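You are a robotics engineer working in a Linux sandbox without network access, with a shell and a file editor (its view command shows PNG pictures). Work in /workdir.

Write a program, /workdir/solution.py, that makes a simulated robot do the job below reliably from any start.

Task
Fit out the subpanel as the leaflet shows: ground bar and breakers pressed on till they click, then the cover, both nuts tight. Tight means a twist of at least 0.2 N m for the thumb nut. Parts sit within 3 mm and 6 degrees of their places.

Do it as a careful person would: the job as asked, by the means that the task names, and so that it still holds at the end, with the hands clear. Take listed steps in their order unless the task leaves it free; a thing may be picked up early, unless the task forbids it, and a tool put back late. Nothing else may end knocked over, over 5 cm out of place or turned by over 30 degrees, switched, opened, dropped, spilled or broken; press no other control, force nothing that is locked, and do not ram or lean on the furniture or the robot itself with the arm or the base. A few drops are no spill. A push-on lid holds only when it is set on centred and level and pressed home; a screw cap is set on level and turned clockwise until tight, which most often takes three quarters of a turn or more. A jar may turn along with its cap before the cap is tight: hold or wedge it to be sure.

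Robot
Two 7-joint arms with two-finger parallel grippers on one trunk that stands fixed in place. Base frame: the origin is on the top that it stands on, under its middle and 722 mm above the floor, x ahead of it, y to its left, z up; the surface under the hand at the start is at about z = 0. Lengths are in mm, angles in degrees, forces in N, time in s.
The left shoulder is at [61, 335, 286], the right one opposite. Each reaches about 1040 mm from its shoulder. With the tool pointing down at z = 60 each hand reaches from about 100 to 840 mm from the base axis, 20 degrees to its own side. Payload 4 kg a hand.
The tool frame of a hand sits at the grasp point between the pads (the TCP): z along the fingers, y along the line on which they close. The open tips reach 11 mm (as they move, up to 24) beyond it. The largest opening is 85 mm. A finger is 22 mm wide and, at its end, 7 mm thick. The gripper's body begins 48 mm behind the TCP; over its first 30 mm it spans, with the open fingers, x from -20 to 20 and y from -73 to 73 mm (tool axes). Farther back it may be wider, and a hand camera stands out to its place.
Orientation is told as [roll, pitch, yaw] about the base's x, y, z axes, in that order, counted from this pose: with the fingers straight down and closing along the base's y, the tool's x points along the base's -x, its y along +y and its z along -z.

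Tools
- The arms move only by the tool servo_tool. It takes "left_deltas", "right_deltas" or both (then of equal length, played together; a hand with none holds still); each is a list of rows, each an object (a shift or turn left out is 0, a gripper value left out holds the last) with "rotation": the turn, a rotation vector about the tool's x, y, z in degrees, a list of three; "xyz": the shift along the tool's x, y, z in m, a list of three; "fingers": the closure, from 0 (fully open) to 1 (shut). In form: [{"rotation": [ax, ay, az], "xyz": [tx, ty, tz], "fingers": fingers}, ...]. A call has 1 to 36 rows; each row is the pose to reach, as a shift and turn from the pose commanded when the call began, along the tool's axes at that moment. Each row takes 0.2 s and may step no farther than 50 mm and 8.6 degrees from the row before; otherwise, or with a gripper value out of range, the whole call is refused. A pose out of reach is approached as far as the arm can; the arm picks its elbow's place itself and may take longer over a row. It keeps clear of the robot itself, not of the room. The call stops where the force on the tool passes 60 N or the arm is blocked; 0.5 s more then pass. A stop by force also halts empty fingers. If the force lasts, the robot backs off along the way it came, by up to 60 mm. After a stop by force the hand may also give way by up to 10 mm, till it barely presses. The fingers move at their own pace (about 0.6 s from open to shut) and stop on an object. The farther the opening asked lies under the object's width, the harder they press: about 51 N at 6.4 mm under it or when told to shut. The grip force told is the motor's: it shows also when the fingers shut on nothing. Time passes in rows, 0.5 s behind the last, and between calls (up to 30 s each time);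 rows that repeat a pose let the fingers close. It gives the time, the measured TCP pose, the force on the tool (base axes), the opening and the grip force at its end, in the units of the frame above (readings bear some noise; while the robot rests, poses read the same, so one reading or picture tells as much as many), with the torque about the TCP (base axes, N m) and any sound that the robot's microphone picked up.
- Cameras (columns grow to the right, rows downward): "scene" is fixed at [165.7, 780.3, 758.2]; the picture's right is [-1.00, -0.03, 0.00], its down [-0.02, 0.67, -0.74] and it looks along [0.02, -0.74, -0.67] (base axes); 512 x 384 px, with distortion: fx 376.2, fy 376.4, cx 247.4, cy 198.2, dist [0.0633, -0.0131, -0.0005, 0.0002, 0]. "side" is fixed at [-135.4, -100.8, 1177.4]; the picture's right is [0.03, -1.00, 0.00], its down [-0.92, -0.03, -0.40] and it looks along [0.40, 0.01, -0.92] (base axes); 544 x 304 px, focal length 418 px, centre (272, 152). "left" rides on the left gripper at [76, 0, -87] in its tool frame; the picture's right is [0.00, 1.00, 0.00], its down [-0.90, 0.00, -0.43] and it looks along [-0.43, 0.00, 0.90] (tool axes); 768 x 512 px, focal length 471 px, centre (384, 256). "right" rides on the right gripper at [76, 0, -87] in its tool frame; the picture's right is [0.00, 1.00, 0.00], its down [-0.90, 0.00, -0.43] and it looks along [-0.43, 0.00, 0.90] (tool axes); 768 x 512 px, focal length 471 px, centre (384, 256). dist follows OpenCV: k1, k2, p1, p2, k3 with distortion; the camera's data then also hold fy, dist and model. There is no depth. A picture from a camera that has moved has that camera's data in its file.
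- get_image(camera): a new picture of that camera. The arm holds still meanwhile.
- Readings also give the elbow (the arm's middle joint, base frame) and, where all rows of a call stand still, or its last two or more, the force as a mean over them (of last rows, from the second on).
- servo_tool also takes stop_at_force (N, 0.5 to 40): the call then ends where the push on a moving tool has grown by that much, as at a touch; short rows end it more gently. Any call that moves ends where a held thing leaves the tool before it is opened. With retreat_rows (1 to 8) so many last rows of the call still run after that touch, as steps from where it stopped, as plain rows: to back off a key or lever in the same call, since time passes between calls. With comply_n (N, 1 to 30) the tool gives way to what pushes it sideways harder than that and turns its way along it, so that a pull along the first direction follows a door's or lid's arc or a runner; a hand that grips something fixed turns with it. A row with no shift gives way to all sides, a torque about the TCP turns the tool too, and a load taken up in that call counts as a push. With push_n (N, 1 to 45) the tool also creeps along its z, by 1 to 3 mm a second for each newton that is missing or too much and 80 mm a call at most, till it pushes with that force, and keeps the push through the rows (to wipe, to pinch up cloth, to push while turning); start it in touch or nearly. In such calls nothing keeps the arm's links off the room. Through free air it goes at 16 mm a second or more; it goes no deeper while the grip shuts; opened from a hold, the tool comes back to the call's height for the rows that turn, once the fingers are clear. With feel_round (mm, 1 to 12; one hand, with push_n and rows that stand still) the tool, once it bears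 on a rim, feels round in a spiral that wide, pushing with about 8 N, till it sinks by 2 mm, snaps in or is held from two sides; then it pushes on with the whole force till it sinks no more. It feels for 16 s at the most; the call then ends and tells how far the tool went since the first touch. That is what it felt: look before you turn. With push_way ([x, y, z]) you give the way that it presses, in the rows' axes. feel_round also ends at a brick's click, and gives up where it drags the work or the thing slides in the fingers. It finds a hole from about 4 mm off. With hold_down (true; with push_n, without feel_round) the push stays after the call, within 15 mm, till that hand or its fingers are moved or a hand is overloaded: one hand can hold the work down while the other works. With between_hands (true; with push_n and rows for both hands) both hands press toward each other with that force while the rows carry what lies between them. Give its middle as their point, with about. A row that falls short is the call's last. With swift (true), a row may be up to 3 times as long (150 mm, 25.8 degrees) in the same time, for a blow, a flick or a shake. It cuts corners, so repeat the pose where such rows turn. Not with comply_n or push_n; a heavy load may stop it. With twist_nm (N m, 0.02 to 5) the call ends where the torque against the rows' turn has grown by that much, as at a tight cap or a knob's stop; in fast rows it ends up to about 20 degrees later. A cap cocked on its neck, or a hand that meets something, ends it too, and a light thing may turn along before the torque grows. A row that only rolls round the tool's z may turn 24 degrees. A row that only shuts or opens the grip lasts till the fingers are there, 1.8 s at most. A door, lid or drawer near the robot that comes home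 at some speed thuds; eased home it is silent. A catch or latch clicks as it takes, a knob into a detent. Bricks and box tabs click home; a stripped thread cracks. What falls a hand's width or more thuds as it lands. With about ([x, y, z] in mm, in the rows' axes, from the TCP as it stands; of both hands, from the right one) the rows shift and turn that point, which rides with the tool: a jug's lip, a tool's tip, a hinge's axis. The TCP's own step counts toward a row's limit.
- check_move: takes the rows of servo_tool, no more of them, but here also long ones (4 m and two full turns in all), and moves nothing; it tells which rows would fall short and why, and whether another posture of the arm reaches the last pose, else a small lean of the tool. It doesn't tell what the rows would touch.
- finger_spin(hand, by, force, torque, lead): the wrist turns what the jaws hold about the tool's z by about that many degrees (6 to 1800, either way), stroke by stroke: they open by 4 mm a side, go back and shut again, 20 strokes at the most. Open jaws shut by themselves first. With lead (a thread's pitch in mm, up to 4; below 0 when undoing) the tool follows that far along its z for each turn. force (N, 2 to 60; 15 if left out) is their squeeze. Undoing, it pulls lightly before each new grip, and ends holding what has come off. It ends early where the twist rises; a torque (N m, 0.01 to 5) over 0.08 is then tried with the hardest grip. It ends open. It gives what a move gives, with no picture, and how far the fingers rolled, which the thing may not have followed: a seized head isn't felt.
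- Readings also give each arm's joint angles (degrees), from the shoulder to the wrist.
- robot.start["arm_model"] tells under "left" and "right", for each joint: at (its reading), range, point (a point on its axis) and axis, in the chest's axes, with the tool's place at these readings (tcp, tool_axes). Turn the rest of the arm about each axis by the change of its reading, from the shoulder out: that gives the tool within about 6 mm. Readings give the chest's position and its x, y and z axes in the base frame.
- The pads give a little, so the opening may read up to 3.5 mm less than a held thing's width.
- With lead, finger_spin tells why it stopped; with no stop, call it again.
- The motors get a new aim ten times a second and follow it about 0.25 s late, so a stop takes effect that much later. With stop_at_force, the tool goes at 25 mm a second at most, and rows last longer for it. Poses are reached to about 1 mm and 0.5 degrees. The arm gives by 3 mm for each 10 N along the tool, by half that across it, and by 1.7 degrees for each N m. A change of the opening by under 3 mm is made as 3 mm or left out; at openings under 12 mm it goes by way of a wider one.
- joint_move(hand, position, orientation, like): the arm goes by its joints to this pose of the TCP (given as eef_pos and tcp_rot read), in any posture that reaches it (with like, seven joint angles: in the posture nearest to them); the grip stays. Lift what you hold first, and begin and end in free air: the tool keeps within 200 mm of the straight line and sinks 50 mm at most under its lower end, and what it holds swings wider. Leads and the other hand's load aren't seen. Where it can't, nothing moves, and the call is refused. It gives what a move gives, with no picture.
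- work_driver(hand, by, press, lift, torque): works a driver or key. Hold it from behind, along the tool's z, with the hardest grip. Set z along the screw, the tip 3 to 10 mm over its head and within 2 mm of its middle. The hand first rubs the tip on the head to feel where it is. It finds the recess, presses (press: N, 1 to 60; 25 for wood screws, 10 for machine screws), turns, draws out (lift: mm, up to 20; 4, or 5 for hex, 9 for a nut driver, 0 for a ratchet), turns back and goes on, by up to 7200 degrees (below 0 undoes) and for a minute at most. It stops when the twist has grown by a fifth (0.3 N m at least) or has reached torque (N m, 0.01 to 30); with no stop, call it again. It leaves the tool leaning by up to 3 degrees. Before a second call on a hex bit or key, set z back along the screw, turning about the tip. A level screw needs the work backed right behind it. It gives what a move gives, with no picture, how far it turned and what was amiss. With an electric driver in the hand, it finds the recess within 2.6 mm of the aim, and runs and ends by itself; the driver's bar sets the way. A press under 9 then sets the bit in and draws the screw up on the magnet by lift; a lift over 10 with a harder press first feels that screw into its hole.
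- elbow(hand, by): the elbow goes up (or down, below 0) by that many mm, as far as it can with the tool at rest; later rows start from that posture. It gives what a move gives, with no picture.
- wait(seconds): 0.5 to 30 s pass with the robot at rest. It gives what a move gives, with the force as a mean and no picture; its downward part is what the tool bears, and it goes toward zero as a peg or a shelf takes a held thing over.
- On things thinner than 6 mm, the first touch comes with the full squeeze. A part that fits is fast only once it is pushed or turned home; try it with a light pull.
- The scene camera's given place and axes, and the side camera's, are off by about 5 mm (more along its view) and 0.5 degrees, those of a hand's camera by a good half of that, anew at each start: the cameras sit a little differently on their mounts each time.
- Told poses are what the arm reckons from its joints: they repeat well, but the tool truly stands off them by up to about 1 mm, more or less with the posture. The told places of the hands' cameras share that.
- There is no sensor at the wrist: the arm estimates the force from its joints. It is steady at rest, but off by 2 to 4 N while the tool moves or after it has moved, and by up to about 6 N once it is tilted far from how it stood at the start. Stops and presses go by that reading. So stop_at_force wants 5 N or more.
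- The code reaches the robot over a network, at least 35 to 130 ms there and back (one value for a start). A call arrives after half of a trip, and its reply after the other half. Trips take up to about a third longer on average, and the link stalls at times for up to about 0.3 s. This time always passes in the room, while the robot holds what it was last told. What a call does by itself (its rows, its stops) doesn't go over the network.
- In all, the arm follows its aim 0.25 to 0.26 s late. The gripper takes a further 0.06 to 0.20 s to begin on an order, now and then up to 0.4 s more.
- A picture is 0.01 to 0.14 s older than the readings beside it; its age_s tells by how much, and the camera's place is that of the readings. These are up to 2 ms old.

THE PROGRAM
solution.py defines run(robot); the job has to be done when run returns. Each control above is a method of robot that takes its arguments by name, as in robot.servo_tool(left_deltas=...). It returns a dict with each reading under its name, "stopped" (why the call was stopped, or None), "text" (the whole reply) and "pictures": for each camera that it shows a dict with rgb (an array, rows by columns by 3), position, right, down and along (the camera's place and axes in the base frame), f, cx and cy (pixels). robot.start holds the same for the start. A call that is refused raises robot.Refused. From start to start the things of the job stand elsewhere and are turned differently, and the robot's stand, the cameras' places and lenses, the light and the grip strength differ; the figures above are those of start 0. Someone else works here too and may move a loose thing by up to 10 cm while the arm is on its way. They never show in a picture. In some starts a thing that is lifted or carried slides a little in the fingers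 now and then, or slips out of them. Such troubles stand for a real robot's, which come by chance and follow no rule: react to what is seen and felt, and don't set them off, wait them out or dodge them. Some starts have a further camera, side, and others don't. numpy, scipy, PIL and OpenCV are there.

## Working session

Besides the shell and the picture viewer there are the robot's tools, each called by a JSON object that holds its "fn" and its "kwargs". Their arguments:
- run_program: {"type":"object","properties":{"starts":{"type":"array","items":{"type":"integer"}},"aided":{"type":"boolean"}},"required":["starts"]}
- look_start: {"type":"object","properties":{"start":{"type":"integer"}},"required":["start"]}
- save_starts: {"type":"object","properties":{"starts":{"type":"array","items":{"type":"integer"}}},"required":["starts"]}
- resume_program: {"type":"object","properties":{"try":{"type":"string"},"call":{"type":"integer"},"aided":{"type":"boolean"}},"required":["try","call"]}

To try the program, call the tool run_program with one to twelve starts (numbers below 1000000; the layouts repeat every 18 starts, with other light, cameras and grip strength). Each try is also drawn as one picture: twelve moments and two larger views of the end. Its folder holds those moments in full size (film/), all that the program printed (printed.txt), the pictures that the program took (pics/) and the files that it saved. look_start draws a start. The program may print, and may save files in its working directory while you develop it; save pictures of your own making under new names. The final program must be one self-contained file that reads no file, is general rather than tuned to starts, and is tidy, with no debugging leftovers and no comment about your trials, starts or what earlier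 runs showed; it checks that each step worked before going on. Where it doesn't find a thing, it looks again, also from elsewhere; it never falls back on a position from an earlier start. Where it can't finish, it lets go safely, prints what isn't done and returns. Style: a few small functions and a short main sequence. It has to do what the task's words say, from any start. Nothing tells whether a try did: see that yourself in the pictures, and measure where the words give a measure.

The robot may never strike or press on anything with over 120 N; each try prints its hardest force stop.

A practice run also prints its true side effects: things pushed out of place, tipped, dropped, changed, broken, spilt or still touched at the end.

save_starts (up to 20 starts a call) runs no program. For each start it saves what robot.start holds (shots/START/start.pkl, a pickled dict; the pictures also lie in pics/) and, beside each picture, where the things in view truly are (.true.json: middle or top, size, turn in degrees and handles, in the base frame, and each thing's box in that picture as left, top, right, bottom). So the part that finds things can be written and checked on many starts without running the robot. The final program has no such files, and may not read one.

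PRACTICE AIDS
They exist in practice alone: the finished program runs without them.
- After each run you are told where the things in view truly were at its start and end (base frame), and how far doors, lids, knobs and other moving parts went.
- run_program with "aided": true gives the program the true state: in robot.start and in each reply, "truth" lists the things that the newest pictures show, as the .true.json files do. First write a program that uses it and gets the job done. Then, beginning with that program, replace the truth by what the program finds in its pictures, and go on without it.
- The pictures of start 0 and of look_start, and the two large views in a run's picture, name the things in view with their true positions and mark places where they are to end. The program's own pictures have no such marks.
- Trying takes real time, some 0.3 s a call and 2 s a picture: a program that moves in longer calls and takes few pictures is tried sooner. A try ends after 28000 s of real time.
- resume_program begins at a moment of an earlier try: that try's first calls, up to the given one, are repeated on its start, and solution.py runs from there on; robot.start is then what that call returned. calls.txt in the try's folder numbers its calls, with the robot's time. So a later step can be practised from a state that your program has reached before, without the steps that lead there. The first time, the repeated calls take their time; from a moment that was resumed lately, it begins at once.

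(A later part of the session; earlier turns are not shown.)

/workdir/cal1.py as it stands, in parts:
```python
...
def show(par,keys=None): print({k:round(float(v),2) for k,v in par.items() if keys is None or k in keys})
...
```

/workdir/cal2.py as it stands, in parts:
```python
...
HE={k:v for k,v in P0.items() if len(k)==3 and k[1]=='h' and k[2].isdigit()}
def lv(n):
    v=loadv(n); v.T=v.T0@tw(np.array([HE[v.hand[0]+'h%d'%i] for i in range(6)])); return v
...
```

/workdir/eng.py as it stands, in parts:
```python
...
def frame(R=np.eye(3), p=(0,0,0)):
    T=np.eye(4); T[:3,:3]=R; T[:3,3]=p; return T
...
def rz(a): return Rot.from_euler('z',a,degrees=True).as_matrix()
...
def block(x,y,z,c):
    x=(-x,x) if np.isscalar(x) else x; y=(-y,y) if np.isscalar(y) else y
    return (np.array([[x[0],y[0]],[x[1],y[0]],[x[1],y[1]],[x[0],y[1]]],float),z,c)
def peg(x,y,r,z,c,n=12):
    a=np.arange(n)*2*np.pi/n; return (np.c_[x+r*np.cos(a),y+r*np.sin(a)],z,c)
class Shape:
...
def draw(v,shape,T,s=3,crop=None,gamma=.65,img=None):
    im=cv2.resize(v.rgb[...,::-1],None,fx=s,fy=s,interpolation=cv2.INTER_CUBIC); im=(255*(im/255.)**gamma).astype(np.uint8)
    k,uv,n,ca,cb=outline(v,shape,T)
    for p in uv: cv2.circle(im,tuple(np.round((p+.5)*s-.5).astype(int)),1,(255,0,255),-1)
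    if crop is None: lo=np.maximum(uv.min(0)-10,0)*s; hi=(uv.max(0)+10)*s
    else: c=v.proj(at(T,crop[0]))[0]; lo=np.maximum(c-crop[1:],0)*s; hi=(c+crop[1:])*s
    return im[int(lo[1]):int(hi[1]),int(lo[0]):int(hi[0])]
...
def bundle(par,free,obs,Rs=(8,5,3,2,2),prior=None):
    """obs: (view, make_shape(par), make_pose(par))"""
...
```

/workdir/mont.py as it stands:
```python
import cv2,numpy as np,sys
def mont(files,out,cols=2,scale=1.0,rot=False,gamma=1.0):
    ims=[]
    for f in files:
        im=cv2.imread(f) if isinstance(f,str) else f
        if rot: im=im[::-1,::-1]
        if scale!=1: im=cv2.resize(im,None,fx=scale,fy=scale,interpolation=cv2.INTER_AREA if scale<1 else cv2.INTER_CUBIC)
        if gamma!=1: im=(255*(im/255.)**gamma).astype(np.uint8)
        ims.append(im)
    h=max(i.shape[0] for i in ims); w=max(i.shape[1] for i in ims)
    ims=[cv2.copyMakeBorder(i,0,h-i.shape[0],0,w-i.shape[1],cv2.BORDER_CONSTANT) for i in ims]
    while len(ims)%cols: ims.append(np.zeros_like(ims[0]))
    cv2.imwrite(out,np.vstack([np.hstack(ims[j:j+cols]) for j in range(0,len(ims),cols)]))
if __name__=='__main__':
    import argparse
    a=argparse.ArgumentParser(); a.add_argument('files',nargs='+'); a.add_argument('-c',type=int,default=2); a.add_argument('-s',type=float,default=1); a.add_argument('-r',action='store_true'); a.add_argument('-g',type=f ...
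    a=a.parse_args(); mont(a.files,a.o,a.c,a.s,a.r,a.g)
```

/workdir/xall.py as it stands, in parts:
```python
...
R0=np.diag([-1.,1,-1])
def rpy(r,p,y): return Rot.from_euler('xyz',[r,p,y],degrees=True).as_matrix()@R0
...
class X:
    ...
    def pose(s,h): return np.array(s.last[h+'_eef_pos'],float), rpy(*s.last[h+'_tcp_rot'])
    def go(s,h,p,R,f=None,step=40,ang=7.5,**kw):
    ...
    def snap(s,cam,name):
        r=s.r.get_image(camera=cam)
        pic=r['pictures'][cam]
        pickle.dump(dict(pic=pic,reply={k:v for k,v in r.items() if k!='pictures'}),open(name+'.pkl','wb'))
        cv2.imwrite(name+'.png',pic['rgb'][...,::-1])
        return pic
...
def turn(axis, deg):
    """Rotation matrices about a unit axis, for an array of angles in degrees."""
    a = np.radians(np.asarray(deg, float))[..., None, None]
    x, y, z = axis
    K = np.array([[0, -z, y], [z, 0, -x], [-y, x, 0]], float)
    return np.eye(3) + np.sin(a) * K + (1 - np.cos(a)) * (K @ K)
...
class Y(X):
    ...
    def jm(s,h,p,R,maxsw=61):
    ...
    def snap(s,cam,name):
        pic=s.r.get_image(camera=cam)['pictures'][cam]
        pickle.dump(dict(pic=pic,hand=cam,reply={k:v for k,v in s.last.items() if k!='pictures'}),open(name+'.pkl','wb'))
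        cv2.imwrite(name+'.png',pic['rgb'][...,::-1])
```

View /workdir/v/m.png

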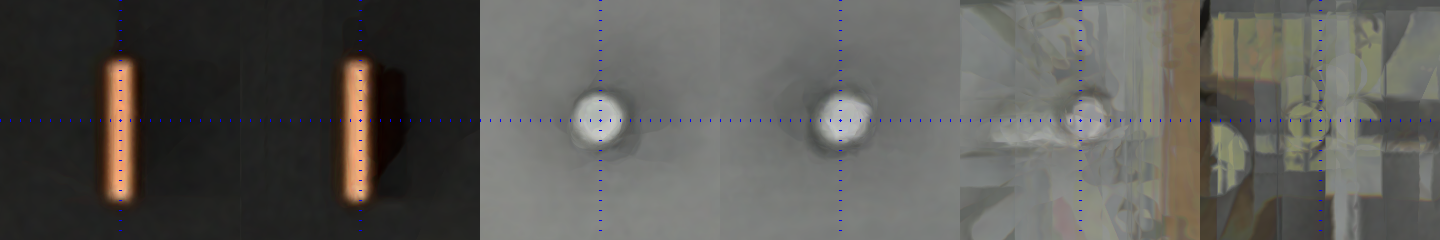

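```bash
cd /workdir; cat > cal3.py <<'E'
from cal2 import *
def bar(p): return [block(p['gl'],p['gw'],(0,p['gh']),'green'),block(p['sl'],p['sw'],(p['gh'],p['sh']),'steel')]
par=dict(HE,gl=60,gw=8,gh=12,sl=60,sw=6,sh=31,x=516,y=103,z=8,a=116,t=96)
pb=lambda p: frame(rz(p['a'])@Rot.from_euler('x',p['t'],degrees=True).as_matrix(),[p['x'],p['y'],p['z']])@frame(p=[0,0,-16])
V=[lv(n) for n in 'lbar0 lbar1 lbar2 lbar3 lbartop'.split()]; O=[(v,bar,pb) for v in V]
par=bundle(par,'x y z a t'.split(),O,Rs=(8,5)); par=bundle(par,[k for k in par if k not in HE],O,Rs=(4,3,2,2)); show(par,[k for k in par if k not in HE])
ims=[draw(V[i],Shape(bar(par)),pb(par),2.,crop=([0,0,16],170,100)) for i in (2,3)]
def nut(p): return [peg(0,0,p['r'],(p['z0'],p['h']),'dark'),peg(0,0,p['hr'],(p['h'],p['h']+.02),'hole')]
par=dict(HE,r=13.5,z0=2,h=17,hr=3,x=397,y=245,a=-66)
pn=lambda p: frame(rz(p['a']),[p['x'],p['y'],0])
V=[lv(n) for n in 'lnut0 lnut1 lnuttop'.split()]; O=[(v,nut,pn) for v in V]
par=bundle(par,'x y'.split(),O,Rs=(8,5)); par=bundle(par,[k for k in par if k not in HE],O,Rs=(4,3,2,2)); show(par,[k for k in par if k not in HE])
ims+=[draw(V[i],Shape(nut(par)),pn(par),6,crop=([0,0,8],55,40)) for i in (0,2)]
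def cover(p):
    z=(0,2); return [block(p['L'],(p['w1'],p['W']),z,'grey'),block(p['L'],(-p['W'],p['w0']),z,'grey'),block((-p['L'],-p['wl']),p['W'],z,'grey'),block((p['wl'],p['L']),p['W'],z,'grey'),
      block(p['hl'],(p['h0'],p['h1']),(2,p['hh']),'dark'),block(p['pl'],(p['p0'],p['p1']),(2,2.03),'paper'),peg(p['ox'],p['oy'],p['or'],(2,2.03),'hole'),peg(-p['ox'],p['oy'],p['or'],(2,2.03),'hole')]+[block(((i-4)*25.4+p['g'],(i-4+n)*25.4-p['g']),(p['c0'],p['c1']),(2,2.06),c) for i,n,c in [(0,2,'green'),(2,1,'red'),(3,1,'red'),(4,1,'blue'),(5,1,'red'),(6,1,'blue'),(7,1,'blue')]]
par=dict(HE,L=145,W=85,w0=-48,w1=-4,wl=102,hl=30,h0=7,h1=17,hh=24,pl=102,p0=25,p1=78,ox=129,oy=0,g=1,c0=26,c1=45,x=303,y=-480,z=12,a=26,rx=0,ry=0); par['or']=4
pc=lambda p: frame(Rot.from_euler('xyz',[p['rx'],p['ry'],p['a']],degrees=True).as_matrix(),[p['x'],p['y'],p['z']])
V=[lv(f'rcov{i}') for i in range(5)]; O=[(v,cover,pc) for v in V]
par=bundle(par,'x y z a'.split(),O,Rs=(8,5)); par=bundle(par,[k for k in par if k not in HE],O,Rs=(5,4,3,2,2)); show(par,[k for k in par if k not in HE])
ims+=[draw(V[i],Shape(cover(par)),pc(par),1.6,crop=([-60,0,0],210,130)) for i in (1,3)]
mont(ims,'v/m.png',2)
E
python3 cal3.py
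```

```text
n 298 mad px 1.24
n 298 mad px 0.16
{'gl': 60.16, 'gw': 8.36, 'gh': 12.6, 'sl': 59.75, 'sw': 8.32, 'sh': 29.92, 'x': 515.33, 'y': 101.67, 'z': 5.11, 'a': 115.9, 't': 100.94}
n 99 mad px 0.48
n 65 mad px 0.15
{'r': 13.58, 'z0': 1.3, 'h': 17.1, 'hr': 3.17, 'x': 398.24, 'y': 243.68, 'a': -71.04}
n 4361 mad px 0.78
n 3375 mad px 0.36
{'L': 145.8, 'W': 85.61, 'w0': -48.78, 'w1': -3.64, 'wl': 102.74, 'hl': 29.39, 'h0': 7.89, 'h1': 17.49, 'hh': 21.76, 'pl': 102.53, 'p0': 25.71, 'p1': 78.44, 'ox': 129.48, 'oy': -0.1, 'g': 1.31, 'c0': 27.83, 'c1': 45.62, 'x': 303.66, 'y': -480.1, 'z': 11.27, 'a': 26.37, 'rx': -0.02, 'ry': -0.11, 'or': 3.8}
```

View /workdir/v/m.png

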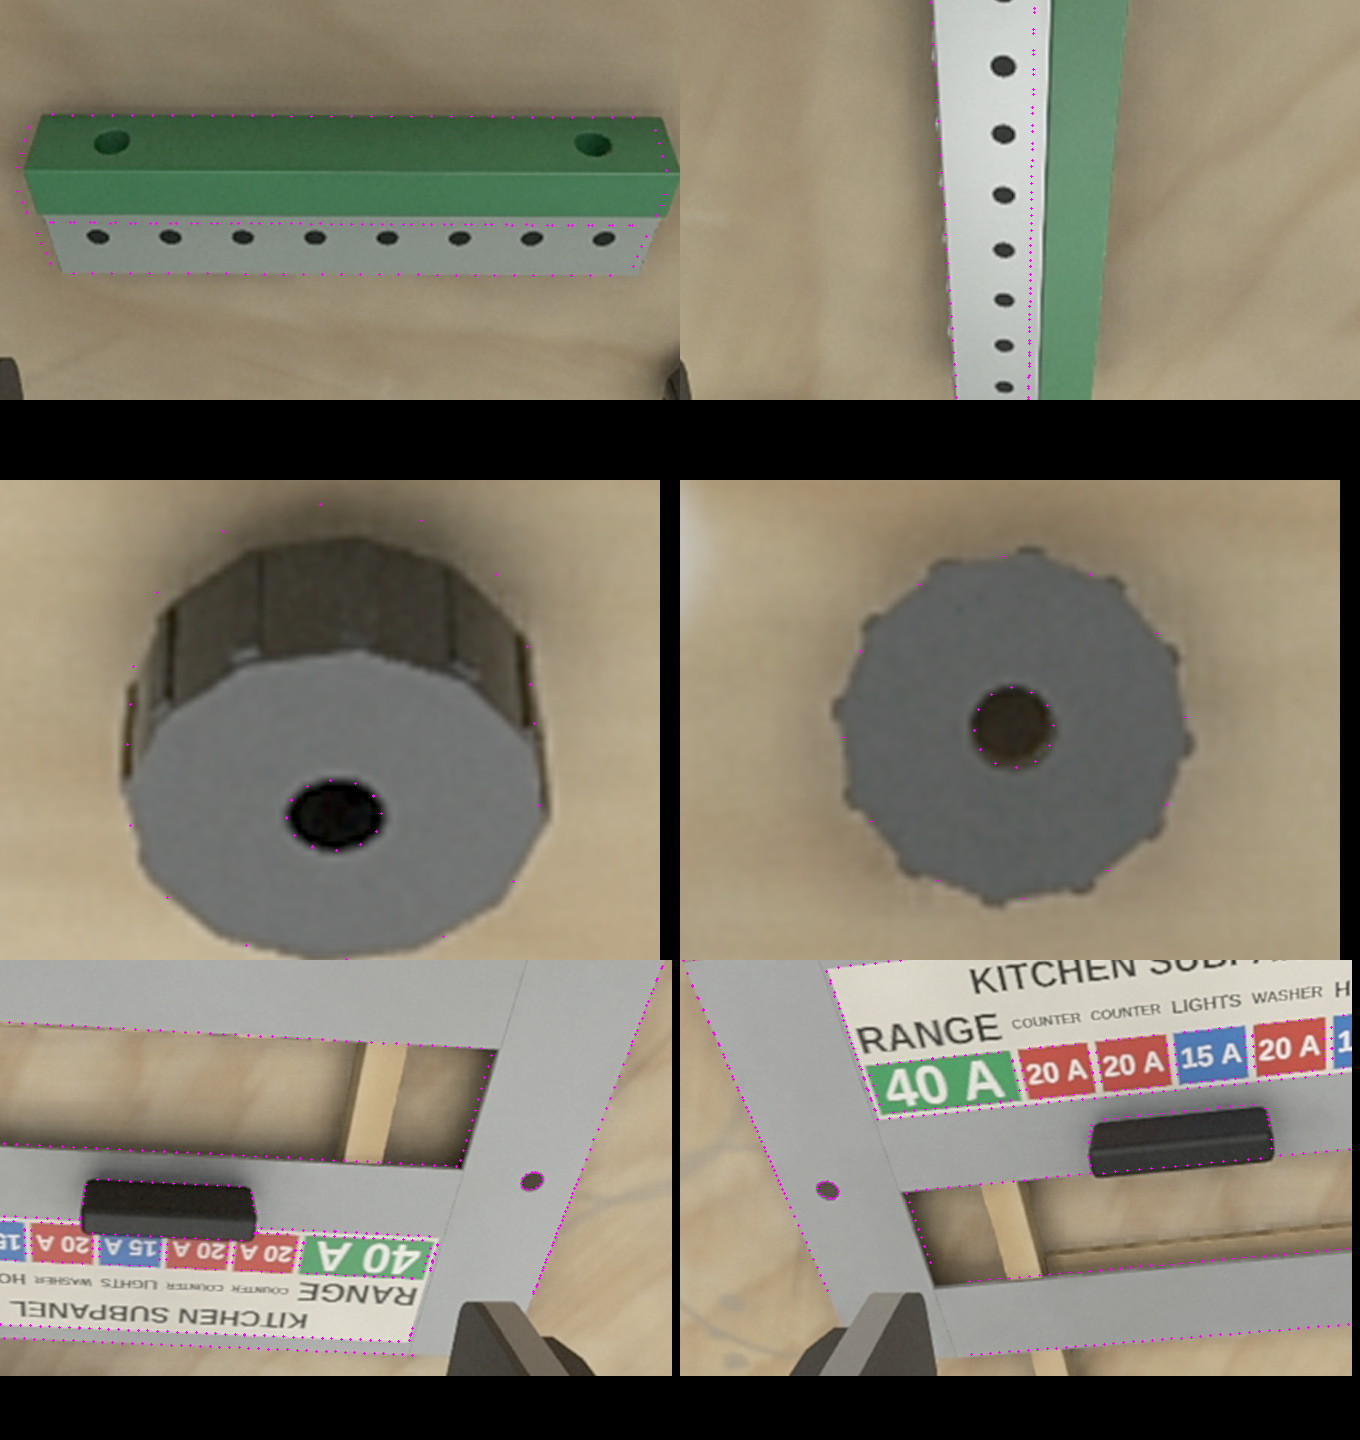

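```bash
cd /workdir
cat > xl3.py <<'E'
def frame(R=np.eye(3), p=(0,0,0)):
    T=np.eye(4); T[:3,:3]=R; T[:3,3]=p; return T
inv=np.linalg.inv
def rz(a): return turn([0,0,1],a)
def ry(a): return turn([0,1,0],a)
def rx(a): return turn([1,0,0],a)
def tip(w): return 11+np.sqrt(57.5**2-(w/2-5.7)**2)-44
def fo(w): return float(np.clip(1-w/85.,0,1))
class Z(Y):
    def T(s,h): p,R=s.pose(h); return frame(R,p)
    def G(s,h,T,f=None,**kw): return s.go(h,T[:3,3],T[:3,:3],f,**kw)
    def J(s,h,T): return s.jm(h,T[:3,3],T[:3,:3])
    def rep(s,h,tag=''):
        L=s.last; extra=[l for l in L['text'].split('\n') if not l.startswith(('time_s','left_','right_','chest','left joints','right joints'))]
        print(tag,'t',L['time_s'],L[h+'_eef_pos'],L[h+'_tcp_rot'],'F',L[h+'_contact_force'],'M',L[h+'_torque'],'w',L[h+'_width'],'g',L[h+'_grip_force'],L['stopped'] or '',extra or '')
    def rows(s,h,rows,tag='',**kw):
        s.last=s.r.servo_tool(**{h+'_deltas':rows},**kw); s.rep(h,tag); return s.last
    def grip(s,h,f): return s.rows(h,[dict(fingers=f)]*2,'grip%.2f'%f)
    def tr(s,h,name):
        r=s.r.get_image(camera=h)
        for t in r.get('truth',[]):
            if name in t['name']: print('  truth',t['name'],t['centre'],t['yaw'],t['tilt'])
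def up(T,d): return frame(p=[0,0,d])@T
BOX=frame(rz(-89.93),[300.3,-179.6,0])
E
cat xall.py xl3.py > xall2.py; cp xall2.py solution.py; cat >> solution.py <<'E'
def run(robot):
    x=Z(robot); h='right'
    x.jm('left',[400,400,300],rpy(0,0,20))
    for f in (.2,.4,.6,.8,.35): x.grip(h,f)
    B=frame(rz(68.3),[271,-7.5,0]); G=frame(rz(180)@R0,[0,0,49+tip(42)])
    x.J(h,up(B@G,100)); x.G(h,up(B@G,30)); x.rep(h); x.G(h,B@G,step=10); x.rep(h); x.grip(h,1); x.snap(h,'held0')
    x.G(h,up(B@G,110)); x.rep(h); x.snap(h,'held1')
    S=BOX@frame(p=[-1.5*25.4,-26,0])@G
    x.J(h,up(S,110)); x.G(h,up(S,36)); x.rep(h); x.snap(h,'held2')
    for i in range(3): x.G(h,up(S,34)); x.rep(h)
    print(S[:3,3])
    for i in range(16):
        r=x.rows(h,[dict(xyz=[0,0,.002])]*3,'step')
        if r[h+'_contact_force'][2]>45: break
    x.snap(h,'held3'); x.tr(h,'twenty')
    x.rows(h,[dict(xyz=[0,0,-.008])]*3,'back')
    x.grip(h,.38); x.G(h,up(S,100)); x.snap(h,'done'); x.tr(h,'twenty')
E
```

```text
(no output)
```

{"fn": "run_program", "kwargs": {"starts": [0], "aided": true}}

```text
start 0: the program ran to its end; ended at 54 s after 42 calls; force stops 0; side effects: none; picture: runs/005_start0/film.png
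truly, at the start (base frame, mm): panel cover middle [303.0, -480.0, 24.0], turned 26.0 degrees; forty amp breaker middle [394.0, 351.0, 25.0], turned 162.0 degrees; twenty amp breaker middle [270.0, -8.0, 37.0], turned 68.0 degrees; twenty amp breaker middle [134.0, 32.0, 12.0], turned 96.0 degrees; fifteen amp breaker middle [453.0, -34.0, 12.0], turned -130.0 degrees; twenty amp breaker middle [288.0, 377.0, 12.0], turned -79.0 degrees; fifteen amp breaker middle [134.0, 181.0, 12.0], turned 170.0 degrees; fifteen amp breaker middle [333.0, 146.0, 12.0], turned -135.0 degrees; ground bar middle [516.0, 103.0, 8.0], turned 116.0 degrees; thumb nut middle [531.0, 210.0, 9.0], turned -15.0 degrees; thumb nut middle [397.0, 245.0, 9.0], turned -66.0 degrees; subpanel leaflet middle [670.0, -195.0, 133.0], turned -94.0 degrees; batten rest middle [364.0, -507.0, 6.0], turned -63.0 degrees
truly, at the end (base frame, mm): panel cover middle [303.0, -480.0, 24.0], turned 26.0 degrees; forty amp breaker middle [394.0, 351.0, 25.0], turned 162.0 degrees; twenty amp breaker middle [274.0, -142.0, 53.0], turned -90.0 degrees; twenty amp breaker middle [134.0, 32.0, 12.0], turned 96.0 degrees; fifteen amp breaker middle [453.0, -34.0, 12.0], turned -130.0 degrees; twenty amp breaker middle [288.0, 377.0, 12.0], turned -79.0 degrees; fifteen amp breaker middle [134.0, 181.0, 12.0], turned 170.0 degrees; fifteen amp breaker middle [333.0, 146.0, 12.0], turned -135.0 degrees; ground bar middle [516.0, 103.0, 8.0], turned 116.0 degrees; thumb nut middle [531.0, 210.0, 9.0], turned -15.0 degrees; thumb nut middle [397.0, 245.0, 9.0], turned -66.0 degrees; subpanel leaflet middle [670.0, -195.0, 133.0], turned -94.0 degrees; batten rest middle [364.0, -507.0, 6.0], turned -63.0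 degrees
4.25347148 -141.53179342   71.4270692 ]
step t 32.5 [274.3, -141.4, 103.1] [0.0, 0.0, 90.0] F [-1.8, 1.0, -2.1] M [-0.09, -0.27, 0.13] w 42.1 g 50.5  
step t 33.7 [274.1, -141.4, 101.1] [0.0, 0.0, 90.1] F [-2.2, 0.2, -2.1] M [0.05, -0.31, 0.1] w 42.1 g 50.4  
step t 34.8 [274.2, -142.0, 99.1] [0.0, 0.0, 90.1] F [-2.0, 1.4, -2.1] M [-0.14, -0.26, 0.11] w 42.1 g 50.6  
step t 36.0 [274.3, -141.9, 96.5] [0.0, 0.1, 90.0] F [-1.9, 1.2, -1.7] M [-0.08, -0.27, 0.1] w 42.1 g 50.4  
step t 37.1 [274.3, -141.6, 94.9] [0.0, 0.0, 90.0] F [-1.5, 1.1, -1.7] M [-0.06, -0.26, 0.09] w 42.1 g 50.8  
step t 38.3 [274.4, -141.6, 93.0] [0.0, 0.0, 90.1] F [-2.0, 0.9, -2.2] M [-0.04, -0.38, 0.13] w 42.1 g 50.5  
step t 39.4 [274.4, -141.3, 91.1] [0.0, 0.0, 90.1] F [-1.5, 1.1, -2.1] M [-0.1, -0.32, 0.09] w 42.1 g 50.2  
step t 40.6 [274.2, -141.2, 89.2] [0.0, 0.1, 90.1] F [-1.9, 0.6, -1.4] M [-0.02, -0.35, 0.11] w 42.1 g 50.2  
step t 41.8 [274.3, -141.2, 88.9] [0.0, 0.0, 90.0] F [-2.6, -0.2, 3.5] M [0.01, -0.35, 0.09] w 42.1 g 50.3  
step t 42.9 [274.5, -141.3, 88.8] [0.1, 0.0, 90.0] F [-3.5, -0.5, 9.0] M [-0.01, -0.32, 0.12] w 42.1 g 50.5  
step t 44.0 [274.9, -141.5, 88.7] [0.2, 0.0, 90.0] F [-4.6, -0.9, 14.9] M [-0.02, -0.23, 0.11] w 42.1 g 50.3  
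step t 45.2 [273.9, -141.9, 87.8] [0.1, 0.0, 90.0] F [-7.0, -1.8, 17.5] M [-0.03, -0.34, 0.13] w 42.1 g 50.6  ['heard: snap']
step t 46.4 [273.9, -141.9, 87.8] [0.1, 0.0, 90.0] F [-6.8, -1.5, 22.9] M [-0.07, -0.31, 0.13] w 42.1 g 50.9  
step t 47.7 [273.9, -141.9, 87.8] [0.1, -0.1, 90.0] F [-8.5, -1.0, 29.0] M [-0.17, -0.36, -0.21] w 42.1 g 50.4  
step t 48.9 [274.0, -141.9, 87.8] [0.1, -0.1, 90.0] F [-9.2, -1.5, 35.2] M [-0.15, -0.33, -0.09] w 42.1 g 51.1  
step t 50.0 [274.0, -142.0, 87.7] [0.2, -0.3, 90.1] F [-9.9, -1.9, 40.8] M [-0.08, -0.23, -0.03] w 42.1 g 50.9  
  truth twenty amp breaker [274.0, -142.0, 53.0] -90.0 0
  truth twenty amp breaker [134.0, 32.0, 12.0] 96.0 90
  truth twenty amp breaker [288.0, 377.0, 12.0] -79.0 90
back t 51.3 [274.0, -141.9, 87.7] [0.2, -0.3, 90.1] F [-5.8, -0.8, 16.7] M [0.05, -0.29, -0.08] w 42.1 g 50.8  
grip0.38 t 52.9 [274.0, -142.0, 87.6] [0.2, -0.3, 90.1] F [-2.2, 0.4, -1.5] M [0.07, -0.41, 0.1] w 53.2 g 0.1  
go right [ 274.3 -141.5  171.4] err [-0.6  0.  -6.5] [-0.4 -0.2  0.1] F [-2.0, 0.2, -2.1] w 53.2 stop None t 54.0
  truth twenty amp breaker [274.0, -142.0, 53.0] -90.0 0
  truth twenty amp breaker [134.0, 32.0, 12.0] 96.0 90
  truth twenty amp breaker [288.0, 377.0, 12.0] -79.0 90
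```

```bash
cd /workdir; d=$(ls -d runs/*|tail -1); cut -c1-230 $d/printed.txt; cd $d; python3 ../../mont.py held0.png held1.png held2.png done.png -s .7 -g .7
```

```text
jm left [400 400 300] dq 75.0 dt 4.1 err [ 0.1 -0.2 -0.1] qerr 0.8 fk [ 0.1 -0.2 -0. ] 
grip0.20 t 5.4 [470.5, -272.0, 347.4] [0.1, -0.1, 0.1] F [0.0, 0.0, 0.0] M [0.0, 0.01, 0.0] w 68.0 g 0.0  
grip0.40 t 6.8 [470.5, -272.0, 347.4] [0.1, -0.1, 0.1] F [-0.1, 0.0, 0.1] M [0.0, -0.01, 0.01] w 51.3 g 0.1  
grip0.60 t 8.1 [470.5, -272.0, 347.4] [0.1, -0.1, 0.1] F [0.0, -0.1, 0.0] M [0.01, -0.01, 0.0] w 34.0 g 0.0  
grip0.80 t 9.3 [470.5, -272.0, 347.4] [0.1, -0.1, 0.1] F [-0.1, 0.0, -0.1] M [0.01, -0.02, 0.01] w 17.3 g 0.0  
grip0.35 t 10.6 [470.5, -272.0, 347.4] [0.1, -0.1, 0.1] F [0.0, 0.0, -0.1] M [-0.01, 0.01, 0.01] w 55.1 g 0.1  
jm right [271.  -8. 171.] dq 85.0 dt 5.0 err [0.2 0.2 0.1] qerr 1.0 fk [ 0.3  0.1 -0. ] 
 t 16.6 [270.9, -8.7, 101.2] [-0.1, 0.0, -111.8] F [-2.0, 0.4, -1.8] M [0.04, -0.34, 0.1] w 55.1 g 0.2  
 t 17.7 [270.9, -7.2, 71.2] [0.0, 0.0, -111.7] F [-1.5, 0.3, 0.9] M [-0.03, -0.29, 0.16] w 55.1 g 0.1  
grip1.00 t 19.1 [270.7, -6.9, 71.6] [0.0, -0.3, -111.7] F [-2.2, 1.2, 0.9] M [-0.07, -0.34, 0.14] w 42.1 g 50.3  
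 t 20.4 [270.9, -8.1, 181.1] [0.2, 0.2, -111.3] F [-0.3, 2.1, -4.1] M [-0.29, -0.16, 0.02] w 42.1 g 50.6  
jm right [ 274. -142.  181.] dq 138.0 dt 7.7 err [-0.1 -0.7 -0.4] qerr 1.8 fk [0.3 0.6 0.2] 
 t 29.0 [274.9, -141.1, 107.6] [0.0, 0.0, 90.0] F [-2.2, -0.2, -1.9] M [0.0, -0.34, 0.14] w 42.1 g 50.9  
 t 29.9 [273.3, -140.9, 105.2] [0.0, 0.1, 90.0] F [-1.7, 0.9, -2.1] M [-0.13, -0.29, 0.15] w 42.1 g 50.2  
 t 30.6 [274.6, -141.7, 106.0] [0.0, 0.0, 90.0] F [-2.3, 1.9, -3.0] M [-0.26, -0.36, 0.1] w 42.1 g 50.3  
 t 31.4 [274.3, -141.8, 105.3] [0.0, 0.0, 90.1] F [-2.3, 1.8, -3.1] M [-0.25, -0.34, 0.09] w 42.1 g 51.3  
[ 274.25347148 -141.53179342   71.4270692 ]
step t 32.5 [274.3, -141.4, 103.1] [0.0, 0.0, 90.0] F [-1.8, 1.0, -2.1] M [-0.09, -0.27, 0.13] w 42.1 g 50.5  
step t 33.7 [274.1, -141.4, 101.1] [0.0, 0.0, 90.1] F [-2.2, 0.2, -2.1] M [0.05, -0.31, 0.1] w 42.1 g 50.4  
step t 34.8 [274.2, -142.0, 99.1] [0.0, 0.0, 90.1] F [-2.0, 1.4, -2.1] M [-0.14, -0.26, 0.11] w 42.1 g 50.6  
step t 36.0 [274.3, -141.9, 96.5] [0.0, 0.1, 90.0] F [-1.9, 1.2, -1.7] M [-0.08, -0.27, 0.1] w 42.1 g 50.4  
step t 37.1 [274.3, -141.6, 94.9] [0.0, 0.0, 90.0] F [-1.5, 1.1, -1.7] M [-0.06, -0.26, 0.09] w 42.1 g 50.8  
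step t 38.3 [274.4, -141.6, 93.0] [0.0, 0.0, 90.1] F [-2.0, 0.9, -2.2] M [-0.04, -0.38, 0.13] w 42.1 g 50.5  
step t 39.4 [274.4, -141.3, 91.1] [0.0, 0.0, 90.1] F [-1.5, 1.1, -2.1] M [-0.1, -0.32, 0.09] w 42.1 g 50.2  
step t 40.6 [274.2, -141.2, 89.2] [0.0, 0.1, 90.1] F [-1.9, 0.6, -1.4] M [-0.02, -0.35, 0.11] w 42.1 g 50.2  
step t 41.8 [274.3, -141.2, 88.9] [0.0, 0.0, 90.0] F [-2.6, -0.2, 3.5] M [0.01, -0.35, 0.09] w 42.1 g 50.3  
step t 42.9 [274.5, -141.3, 88.8] [0.1, 0.0, 90.0] F [-3.5, -0.5, 9.0] M [-0.01, -0.32, 0.12] w 42.1 g 50.5  
step t 44.0 [274.9, -141.5, 88.7] [0.2, 0.0, 90.0] F [-4.6, -0.9, 14.9] M [-0.02, -0.23, 0.11] w 42.1 g 50.3  
step t 45.2 [273.9, -141.9, 87.8] [0.1, 0.0, 90.0] F [-7.0, -1.8, 17.5] M [-0.03, -0.34, 0.13] w 42.1 g 50.6  ['heard: snap']
step t 46.4 [273.9, -141.9, 87.8] [0.1, 0.0, 90.0] F [-6.8, -1.5, 22.9] M [-0.07, -0.31, 0.13] w 42.1 g 50.9  
step t 47.7 [273.9, -141.9, 87.8] [0.1, -0.1, 90.0] F [-8.5, -1.0, 29.0] M [-0.17, -0.36, -0.21] w 42.1 g 50.4  
step t 48.9 [274.0, -141.9, 87.8] [0.1, -0.1, 90.0] F [-9.2, -1.5, 35.2] M [-0.15, -0.33, -0.09] w 42.1 g 51.1  
step t 50.0 [274.0, -142.0, 87.7] [0.2, -0.3, 90.1] F [-9.9, -1.9, 40.8] M [-0.08, -0.23, -0.03] w 42.1 g 50.9  
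  truth twenty amp breaker [274.0, -142.0, 53.0] -90.0 0
  truth twenty amp breaker [134.0, 32.0, 12.0] 96.0 90
  truth twenty amp breaker [288.0, 377.0, 12.0] -79.0 90
back t 51.3 [274.0, -141.9, 87.7] [0.2, -0.3, 90.1] F [-5.8, -0.8, 16.7] M [0.05, -0.29, -0.08] w 42.1 g 50.8  
grip0.38 t 52.9 [274.0, -142.0, 87.6] [0.2, -0.3, 90.1] F [-2.2, 0.4, -1.5] M [0.07, -0.41, 0.1] w 53.2 g 0.1  
go right [ 274.3 -141.5  171.4] err [-0.6  0.  -6.5] [-0.4 -0.2  0.1] F [-2.0, 0.2, -2.1] w 53.2 stop None t 54.0
  truth twenty amp breaker [274.0, -142.0, 53.0] -90.0 0
  truth twenty amp breaker [134.0, 32.0, 12.0] 96.0 90
  truth twenty amp breaker [288.0, 377.0, 12.0] -79.0 90
```

View /workdir/v/m.png

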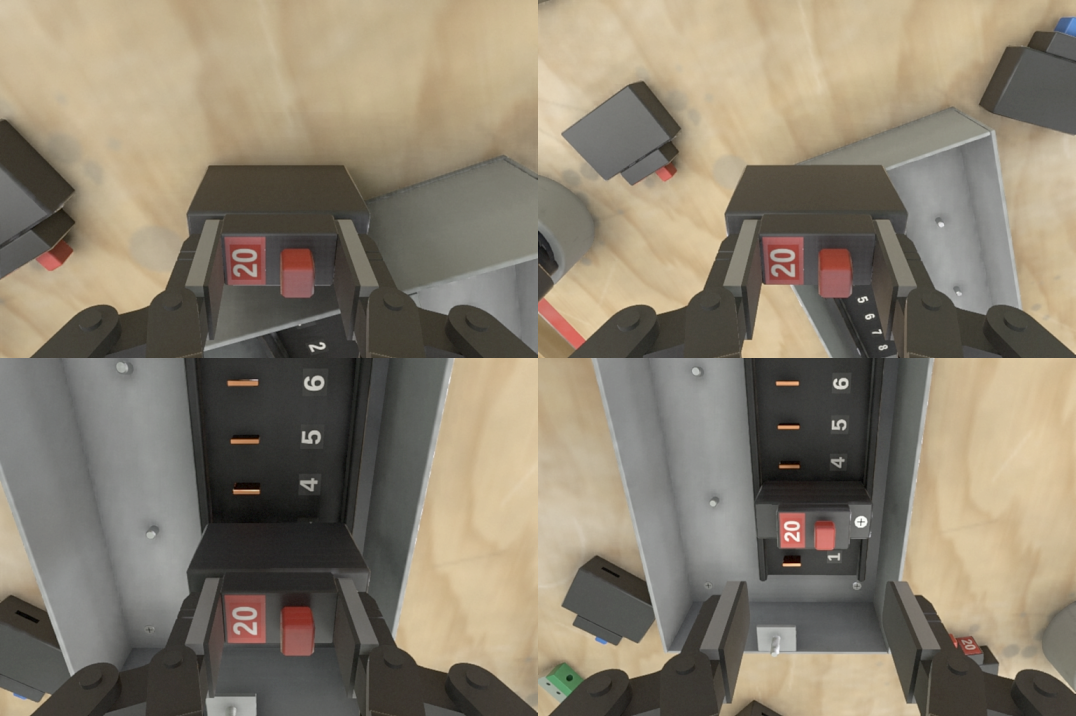

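```bash
cd /workdir
cat > xl4.py <<'E'
class W(Z):
    cmd={}
    def J(s,h,T):
        ok=s.jm(h,T[:3,3],T[:3,:3])
        if ok: s.cmd[h]=T
        return ok
    def M(s,h,T,step=30,ang=7.5,tag=None,**kw):
        D=inv(s.cmd[h])@T; d=D[:3,3]; rv=Rot.from_matrix(D[:3,:3]).as_rotvec(degrees=True)
        n=max(1,int(np.ceil(max(np.linalg.norm(d)/step,np.linalg.norm(rv)/ang))))
        s.last=s.r.servo_tool(**{h+'_deltas':[dict(xyz=(d*(i+1)/n/1000).tolist(),rotation=(rv*(i+1)/n).tolist()) for i in range(n)]},**kw)
        e=s.T(h)[:3,3]-T[:3,3]
        if tag or s.last['stopped'] or np.abs(e).max()>1.5: s.rep(h,f'{tag} err {e.round(1)}')
        s.cmd[h]=s.T(h) if s.last['stopped'] else T
    def w(s,h,w): s.last=s.r.servo_tool(**{h+'_deltas':[dict(fingers=fo(w))]}); w or s.rep(h,'shut')
def grasp(c,z,y,w,reach=0):
    z=np.array(z,float)/np.linalg.norm(z); y=np.array(y,float); R=np.c_[np.cross(y,z),y,z]
    return frame(R,np.array(c)-z*(tip(w)-reach))
def camup(T,G):
    return G if (T@G)[2,0]>0 else G@frame(rz(180))
E
cat xall2.py xl4.py > xall3.py; cp xall3.py solution.py; cat >> solution.py <<'E'
def run(robot):
    x=W(robot); h='left'
    x.J('right',frame(rpy(0,0,-90),[400,-450,300]))
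    # breaker
    B=frame(rz(-131.5)@ry(-90),[334.8,146.1,12])@frame(p=[0,0,-37])
    G=camup(B,grasp([-3,0,24],[-1,0,-1],[0,1,0],72))
    x.J(h,up(B@G,90)); x.snap(h,'hov'); x.M(h,up(B@G,15)); x.M(h,B@G,5,tag='down'); x.w(h,0); x.M(h,up(B@G,90)); x.snap(h,'held')
    U=frame(rz(-131.5+180),[334,146,0])
    x.J(h,up(U@G,70)); x.M(h,up(U@G,6)); x.M(h,up(U@G,-4),2,tag='set',stop_at_force=6); x.w(h,85); x.M(h,up(U@G,90)); x.snap(h,'stood'); x.tr(h,'fifteen')
    # bar
    B=frame(rz(115.9)@rx(96),[515.6,102.5,7.6])@frame(p=[0,0,-16]); B2=frame(rz(115.9)@rx(90),[515.6,102.5,8])@frame(p=[0,0,-16])
    G=camup(B2,grasp([15,1,16],[-1,-1,0],[0,0,1],31))
    x.w(h,46); x.J(h,up(B2@G,90)); x.snap(h,'hovb'); x.M(h,up(B2@G,15)); x.M(h,B2@G,5,tag='down'); x.w(h,0); x.M(h,up(B2@G,120)); x.snap(h,'heldb')
    U=frame(rz(115.9+180)@ry(-90)@rx(-90),[450,170,60])@frame(p=[0,0,-16]); print(U.round(2),(U@G).round(2))
    x.J(h,up(U@G,70)); x.M(h,up(U@G,6)); x.M(h,up(U@G,-4),2,tag='set',stop_at_force=6); x.w(h,46); x.M(h,up(U@G,90)); x.snap(h,'stoodb'); x.tr(h,'bar')
    G=camup(U,grasp([0,0,20],[-1,0,-1],[0,1,0],12))
    x.w(h,36); x.J(h,up(U@G,100)); x.snap(h,'hovc'); x.M(h,U@G,15,tag='down'); x.w(h,0); x.M(h,up(U@G,60)); x.snap(h,'heldc')
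    R=U[:3,:3]@ry(90); R=R if R[2,2]>0 else U[:3,:3]@ry(-90)
    U=frame(R,[450,170,0])
    x.J(h,up(U@G,90)); x.M(h,up(U@G,6)); x.M(h,up(U@G,-4),2,tag='set',stop_at_force=6); x.w(h,36); x.M(h,up(U@G,90)); x.snap(h,'stoodc'); x.tr(h,'bar')
    G=grasp([0,0,16],[0,0,-1],[0,1,0],12)
    x.J(h,up(U@G,90)); x.snap(h,'hovd'); x.M(h,U@G,15,tag='down'); x.w(h,0); x.M(h,up(U@G,140)); x.snap(h,'heldd')
    S=BOX@frame(p=[0,50,0])@G
    x.J(h,up(S,130)); x.M(h,up(S,16)); x.snap(h,'prebar'); x.M(h,up(S,-3),2,tag='touch',stop_at_force=6)
    for i in range(8):
        x.M(h,up(x.cmd[h],-2),tag='step')
        if x.last[h+'_contact_force'][2]>42 or 'heard' in x.last['text']: break
    x.M(h,x.T(h)); x.w(h,22); x.rep(h); x.M(h,up(S,130)); x.snap(h,'donebar'); x.tr(h,'bar')
    x.J(h,frame(rpy(0,0,90),[400,400,300]))
    # cover
    h='right'; C=frame(rz(26.37),[303.6,-480.1,12]); G=grasp([0,12.5,5],[0,0,-1],[0,1,0],10)
    x.w(h,30); x.J(h,up(C@G,90)); x.snap(h,'hovcov'); x.M(h,C@G,15,tag='down'); x.w(h,0); x.M(h,up(C@G,130),tag='lift'); x.snap(h,'heldcov')
    S=up(BOX,66)@G
    x.J(h,up(S,80)); x.M(h,up(S,22),tag='pre'); x.snap(h,'precov'); x.M(h,up(S,-4),2,tag='set',stop_at_force=8); x.w(h,30); x.M(h,up(S,120)); x.snap(h,'donecov'); x.tr(h,'cover')
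    x.J(h,frame(rpy(0,0,-90),[400,-450,300]))
    h='left'; N=frame(rz(-71+15),[397.6,244.3,0]); G=grasp([0,0,5],[0,0,-1],[0,1,0],25)
    x.w(h,45); x.J(h,up(N@G,90)); x.M(h,N@G,15,tag='down'); x.w(h,0); x.M(h,up(N@G,140)); x.snap(h,'heldnut')
    S=BOX@frame(rz(0),[-129.2,0,68])@G
    x.J(h,up(S,80)); x.M(h,up(S,20)); x.snap(h,'prenut'); x.M(h,up(S,-2),2,tag='set',stop_at_force=6); x.tr(h,'nut')
    for i in range(4):
        x.last=robot.finger_spin(hand=h,by=720,force=15,torque=.3,lead=1.); x.rep(h,'spin'); x.tr(h,'nut')
    x.snap(h,'donenut')
E
```

```text
(no output)
```

{"fn": "run_program", "kwargs": {"starts": [0], "aided": true}}

```text
start 0: the program ran to its end; ended at 162 s after 106 calls; force stops 0; side effects: wj front is still touched; pressed on wj sparks with the arm or base; picture: runs/006_start0/film.png
truly, at the start (base frame, mm): panel cover middle [303.0, -480.0, 24.0], turned 26.0 degrees; forty amp breaker middle [394.0, 351.0, 25.0], turned 162.0 degrees; twenty amp breaker middle [270.0, -8.0, 37.0], turned 68.0 degrees; twenty amp breaker middle [134.0, 32.0, 12.0], turned 96.0 degrees; fifteen amp breaker middle [453.0, -34.0, 12.0], turned -130.0 degrees; twenty amp breaker middle [288.0, 377.0, 12.0], turned -79.0 degrees; fifteen amp breaker middle [134.0, 181.0, 12.0], turned 170.0 degrees; fifteen amp breaker middle [333.0, 146.0, 12.0], turned -135.0 degrees; ground bar middle [516.0, 103.0, 8.0], turned 116.0 degrees; thumb nut middle [531.0, 210.0, 9.0], turned -15.0 degrees; thumb nut middle [397.0, 245.0, 9.0], turned -66.0 degrees; subpanel leaflet middle [670.0, -195.0, 133.0], turned -94.0 degrees; batten rest middle [364.0, -507.0, 6.0], turned -63.0 degrees
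truly, at the end (base frame, mm): panel cover middle [303.0, -186.0, 94.0], turned -90.0 degrees; forty amp breaker middle [394.0, 351.0, 25.0], turned 162.0 degrees; twenty amp breaker middle [270.0, -8.0, 37.0], turned 68.0 degrees; twenty amp breaker middle [134.0, 32.0, 12.0], turned 96.0 degrees; fifteen amp breaker middle [453.0, -34.0, 12.0], turned -130.0 degrees; twenty amp breaker middle [288.0, 377.0, 12.0], turned -79.0 degrees; fifteen amp breaker middle [134.0, 181.0, 12.0], turned 170.0 degrees; fifteen amp breaker middle [330.0, 160.0, 37.0], turned 95.0 degrees; ground bar middle [350.0, -180.0, 21.0], turned -90.0 degrees; thumb nut middle [531.0, 210.0, 9.0], turned -15.0 degrees; thumb nut middle [384.0, 266.0, 9.0], turned -41.0 degrees; batten rest middle [364.0, -507.0, 6.0], turned -63.0 degrees; subpanel leaflet middle [670.0, -195.0, 133.0], turned -94.0 degrees
 or arm so far: 158 N', 'stops so far: 3']
shut t 146.9 [397.4, 244.5, 29.0] [0.1, -0.1, -55.8] F [1.6, 1.5, -0.3] M [-0.44, 0.2, 0.15] w 0.0 g 40.7  ['hardest press of base, trunk or arm so far: 158 N', 'stops so far: 3']
jm left [300. -50. 177.] dq 32.0 dt 2.3 err [-0.4 -0.3 -0.1] qerr 1.9 fk [0.6 0.  0.6] 
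set err [ 0.7  0.1 13.6] t 153.9 [300.8, -50.3, 108.7] [0.2, 0.2, -89.8] F [0.4, 1.7, 0.7] M [-0.35, -0.05, 0.15] w 0.0 g 41.1 stopped in row 6 (left hand): the force on the tool changed by as much as was asked; the commanded pose now lies on the row's line, as far along as the tool got ['hardest press of base, trunk or arm so far: 158 N', 'stops so far: 3', "stopped in row 6 (left hand): the force on the tool changed by as much as was asked; the commanded pose now lies on the row's line, as far along as the tool got"]
  truth thumb nut [531.0, 210.0, 9.0] -15.0 0
  truth thumb nut [384.0, 266.0, 9.0] -41.0 0
spin t 156.0 [300.7, -50.4, 108.8] [0.2, 0.2, -89.8] F [0.3, 1.6, 0.4] M [-0.35, -0.05, 0.14] w 0.0 g 41.1 the jaws are shut, and hold nothing ['hardest press of base, trunk or arm so far: 158 N', 'stops so far: 3', 'fingers rolled: 0.0', 'strokes: 0', 'stopped: the jaws are shut, and hold nothing']
  truth thumb nut [531.0, 210.0, 9.0] -15.0 0
  truth thumb nut [384.0, 266.0, 9.0] -41.0 0
spin t 158.1 [300.7, -50.4, 108.8] [0.2, 0.2, -89.8] F [0.2, 1.6, 0.4] M [-0.35, -0.07, 0.14] w 0.0 g 41.0 the jaws are shut, and hold nothing ['hardest press of base, trunk or arm so far: 158 N', 'stops so far: 3', 'fingers rolled: 0.0', 'strokes: 0', 'stopped: the jaws are shut, and hold nothing']
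  truth thumb nut [531.0, 210.0, 9.0] -15.0 0
  truth thumb nut [384.0, 266.0, 9.0] -41.0 0
spin t 160.2 [300.7, -50.4, 108.8] [0.2, 0.2, -89.8] F [0.2, 1.5, 0.5] M [-0.35, -0.06, 0.13] w 0.0 g 41.0 the jaws are shut, and hold nothing ['hardest press of base, trunk or arm so far: 158 N', 'stops so far: 3', 'fingers rolled: 0.0', 'strokes: 0', 'stopped: the jaws are shut, and hold nothing']
  truth thumb nut [531.0, 210.0, 9.0] -15.0 0
  truth thumb nut [384.0, 266.0, 9.0] -41.0 0
spin t 162.3 [300.7, -50.4, 108.8] [0.2, 0.2, -89.8] F [0.2, 1.6, 0.5] M [-0.35, -0.04, 0.14] w 0.0 g 40.9 the jaws are shut, and hold nothing ['hardest press of base, trunk or arm so far: 158 N', 'stops so far: 3', 'fingers rolled: 0.0', 'strokes: 0', 'stopped: the jaws are shut, and hold nothing']
  truth thumb nut [531.0, 210.0, 9.0] -15.0 0
  truth thumb nut [384.0, 266.0, 9.0] -41.0 0
```

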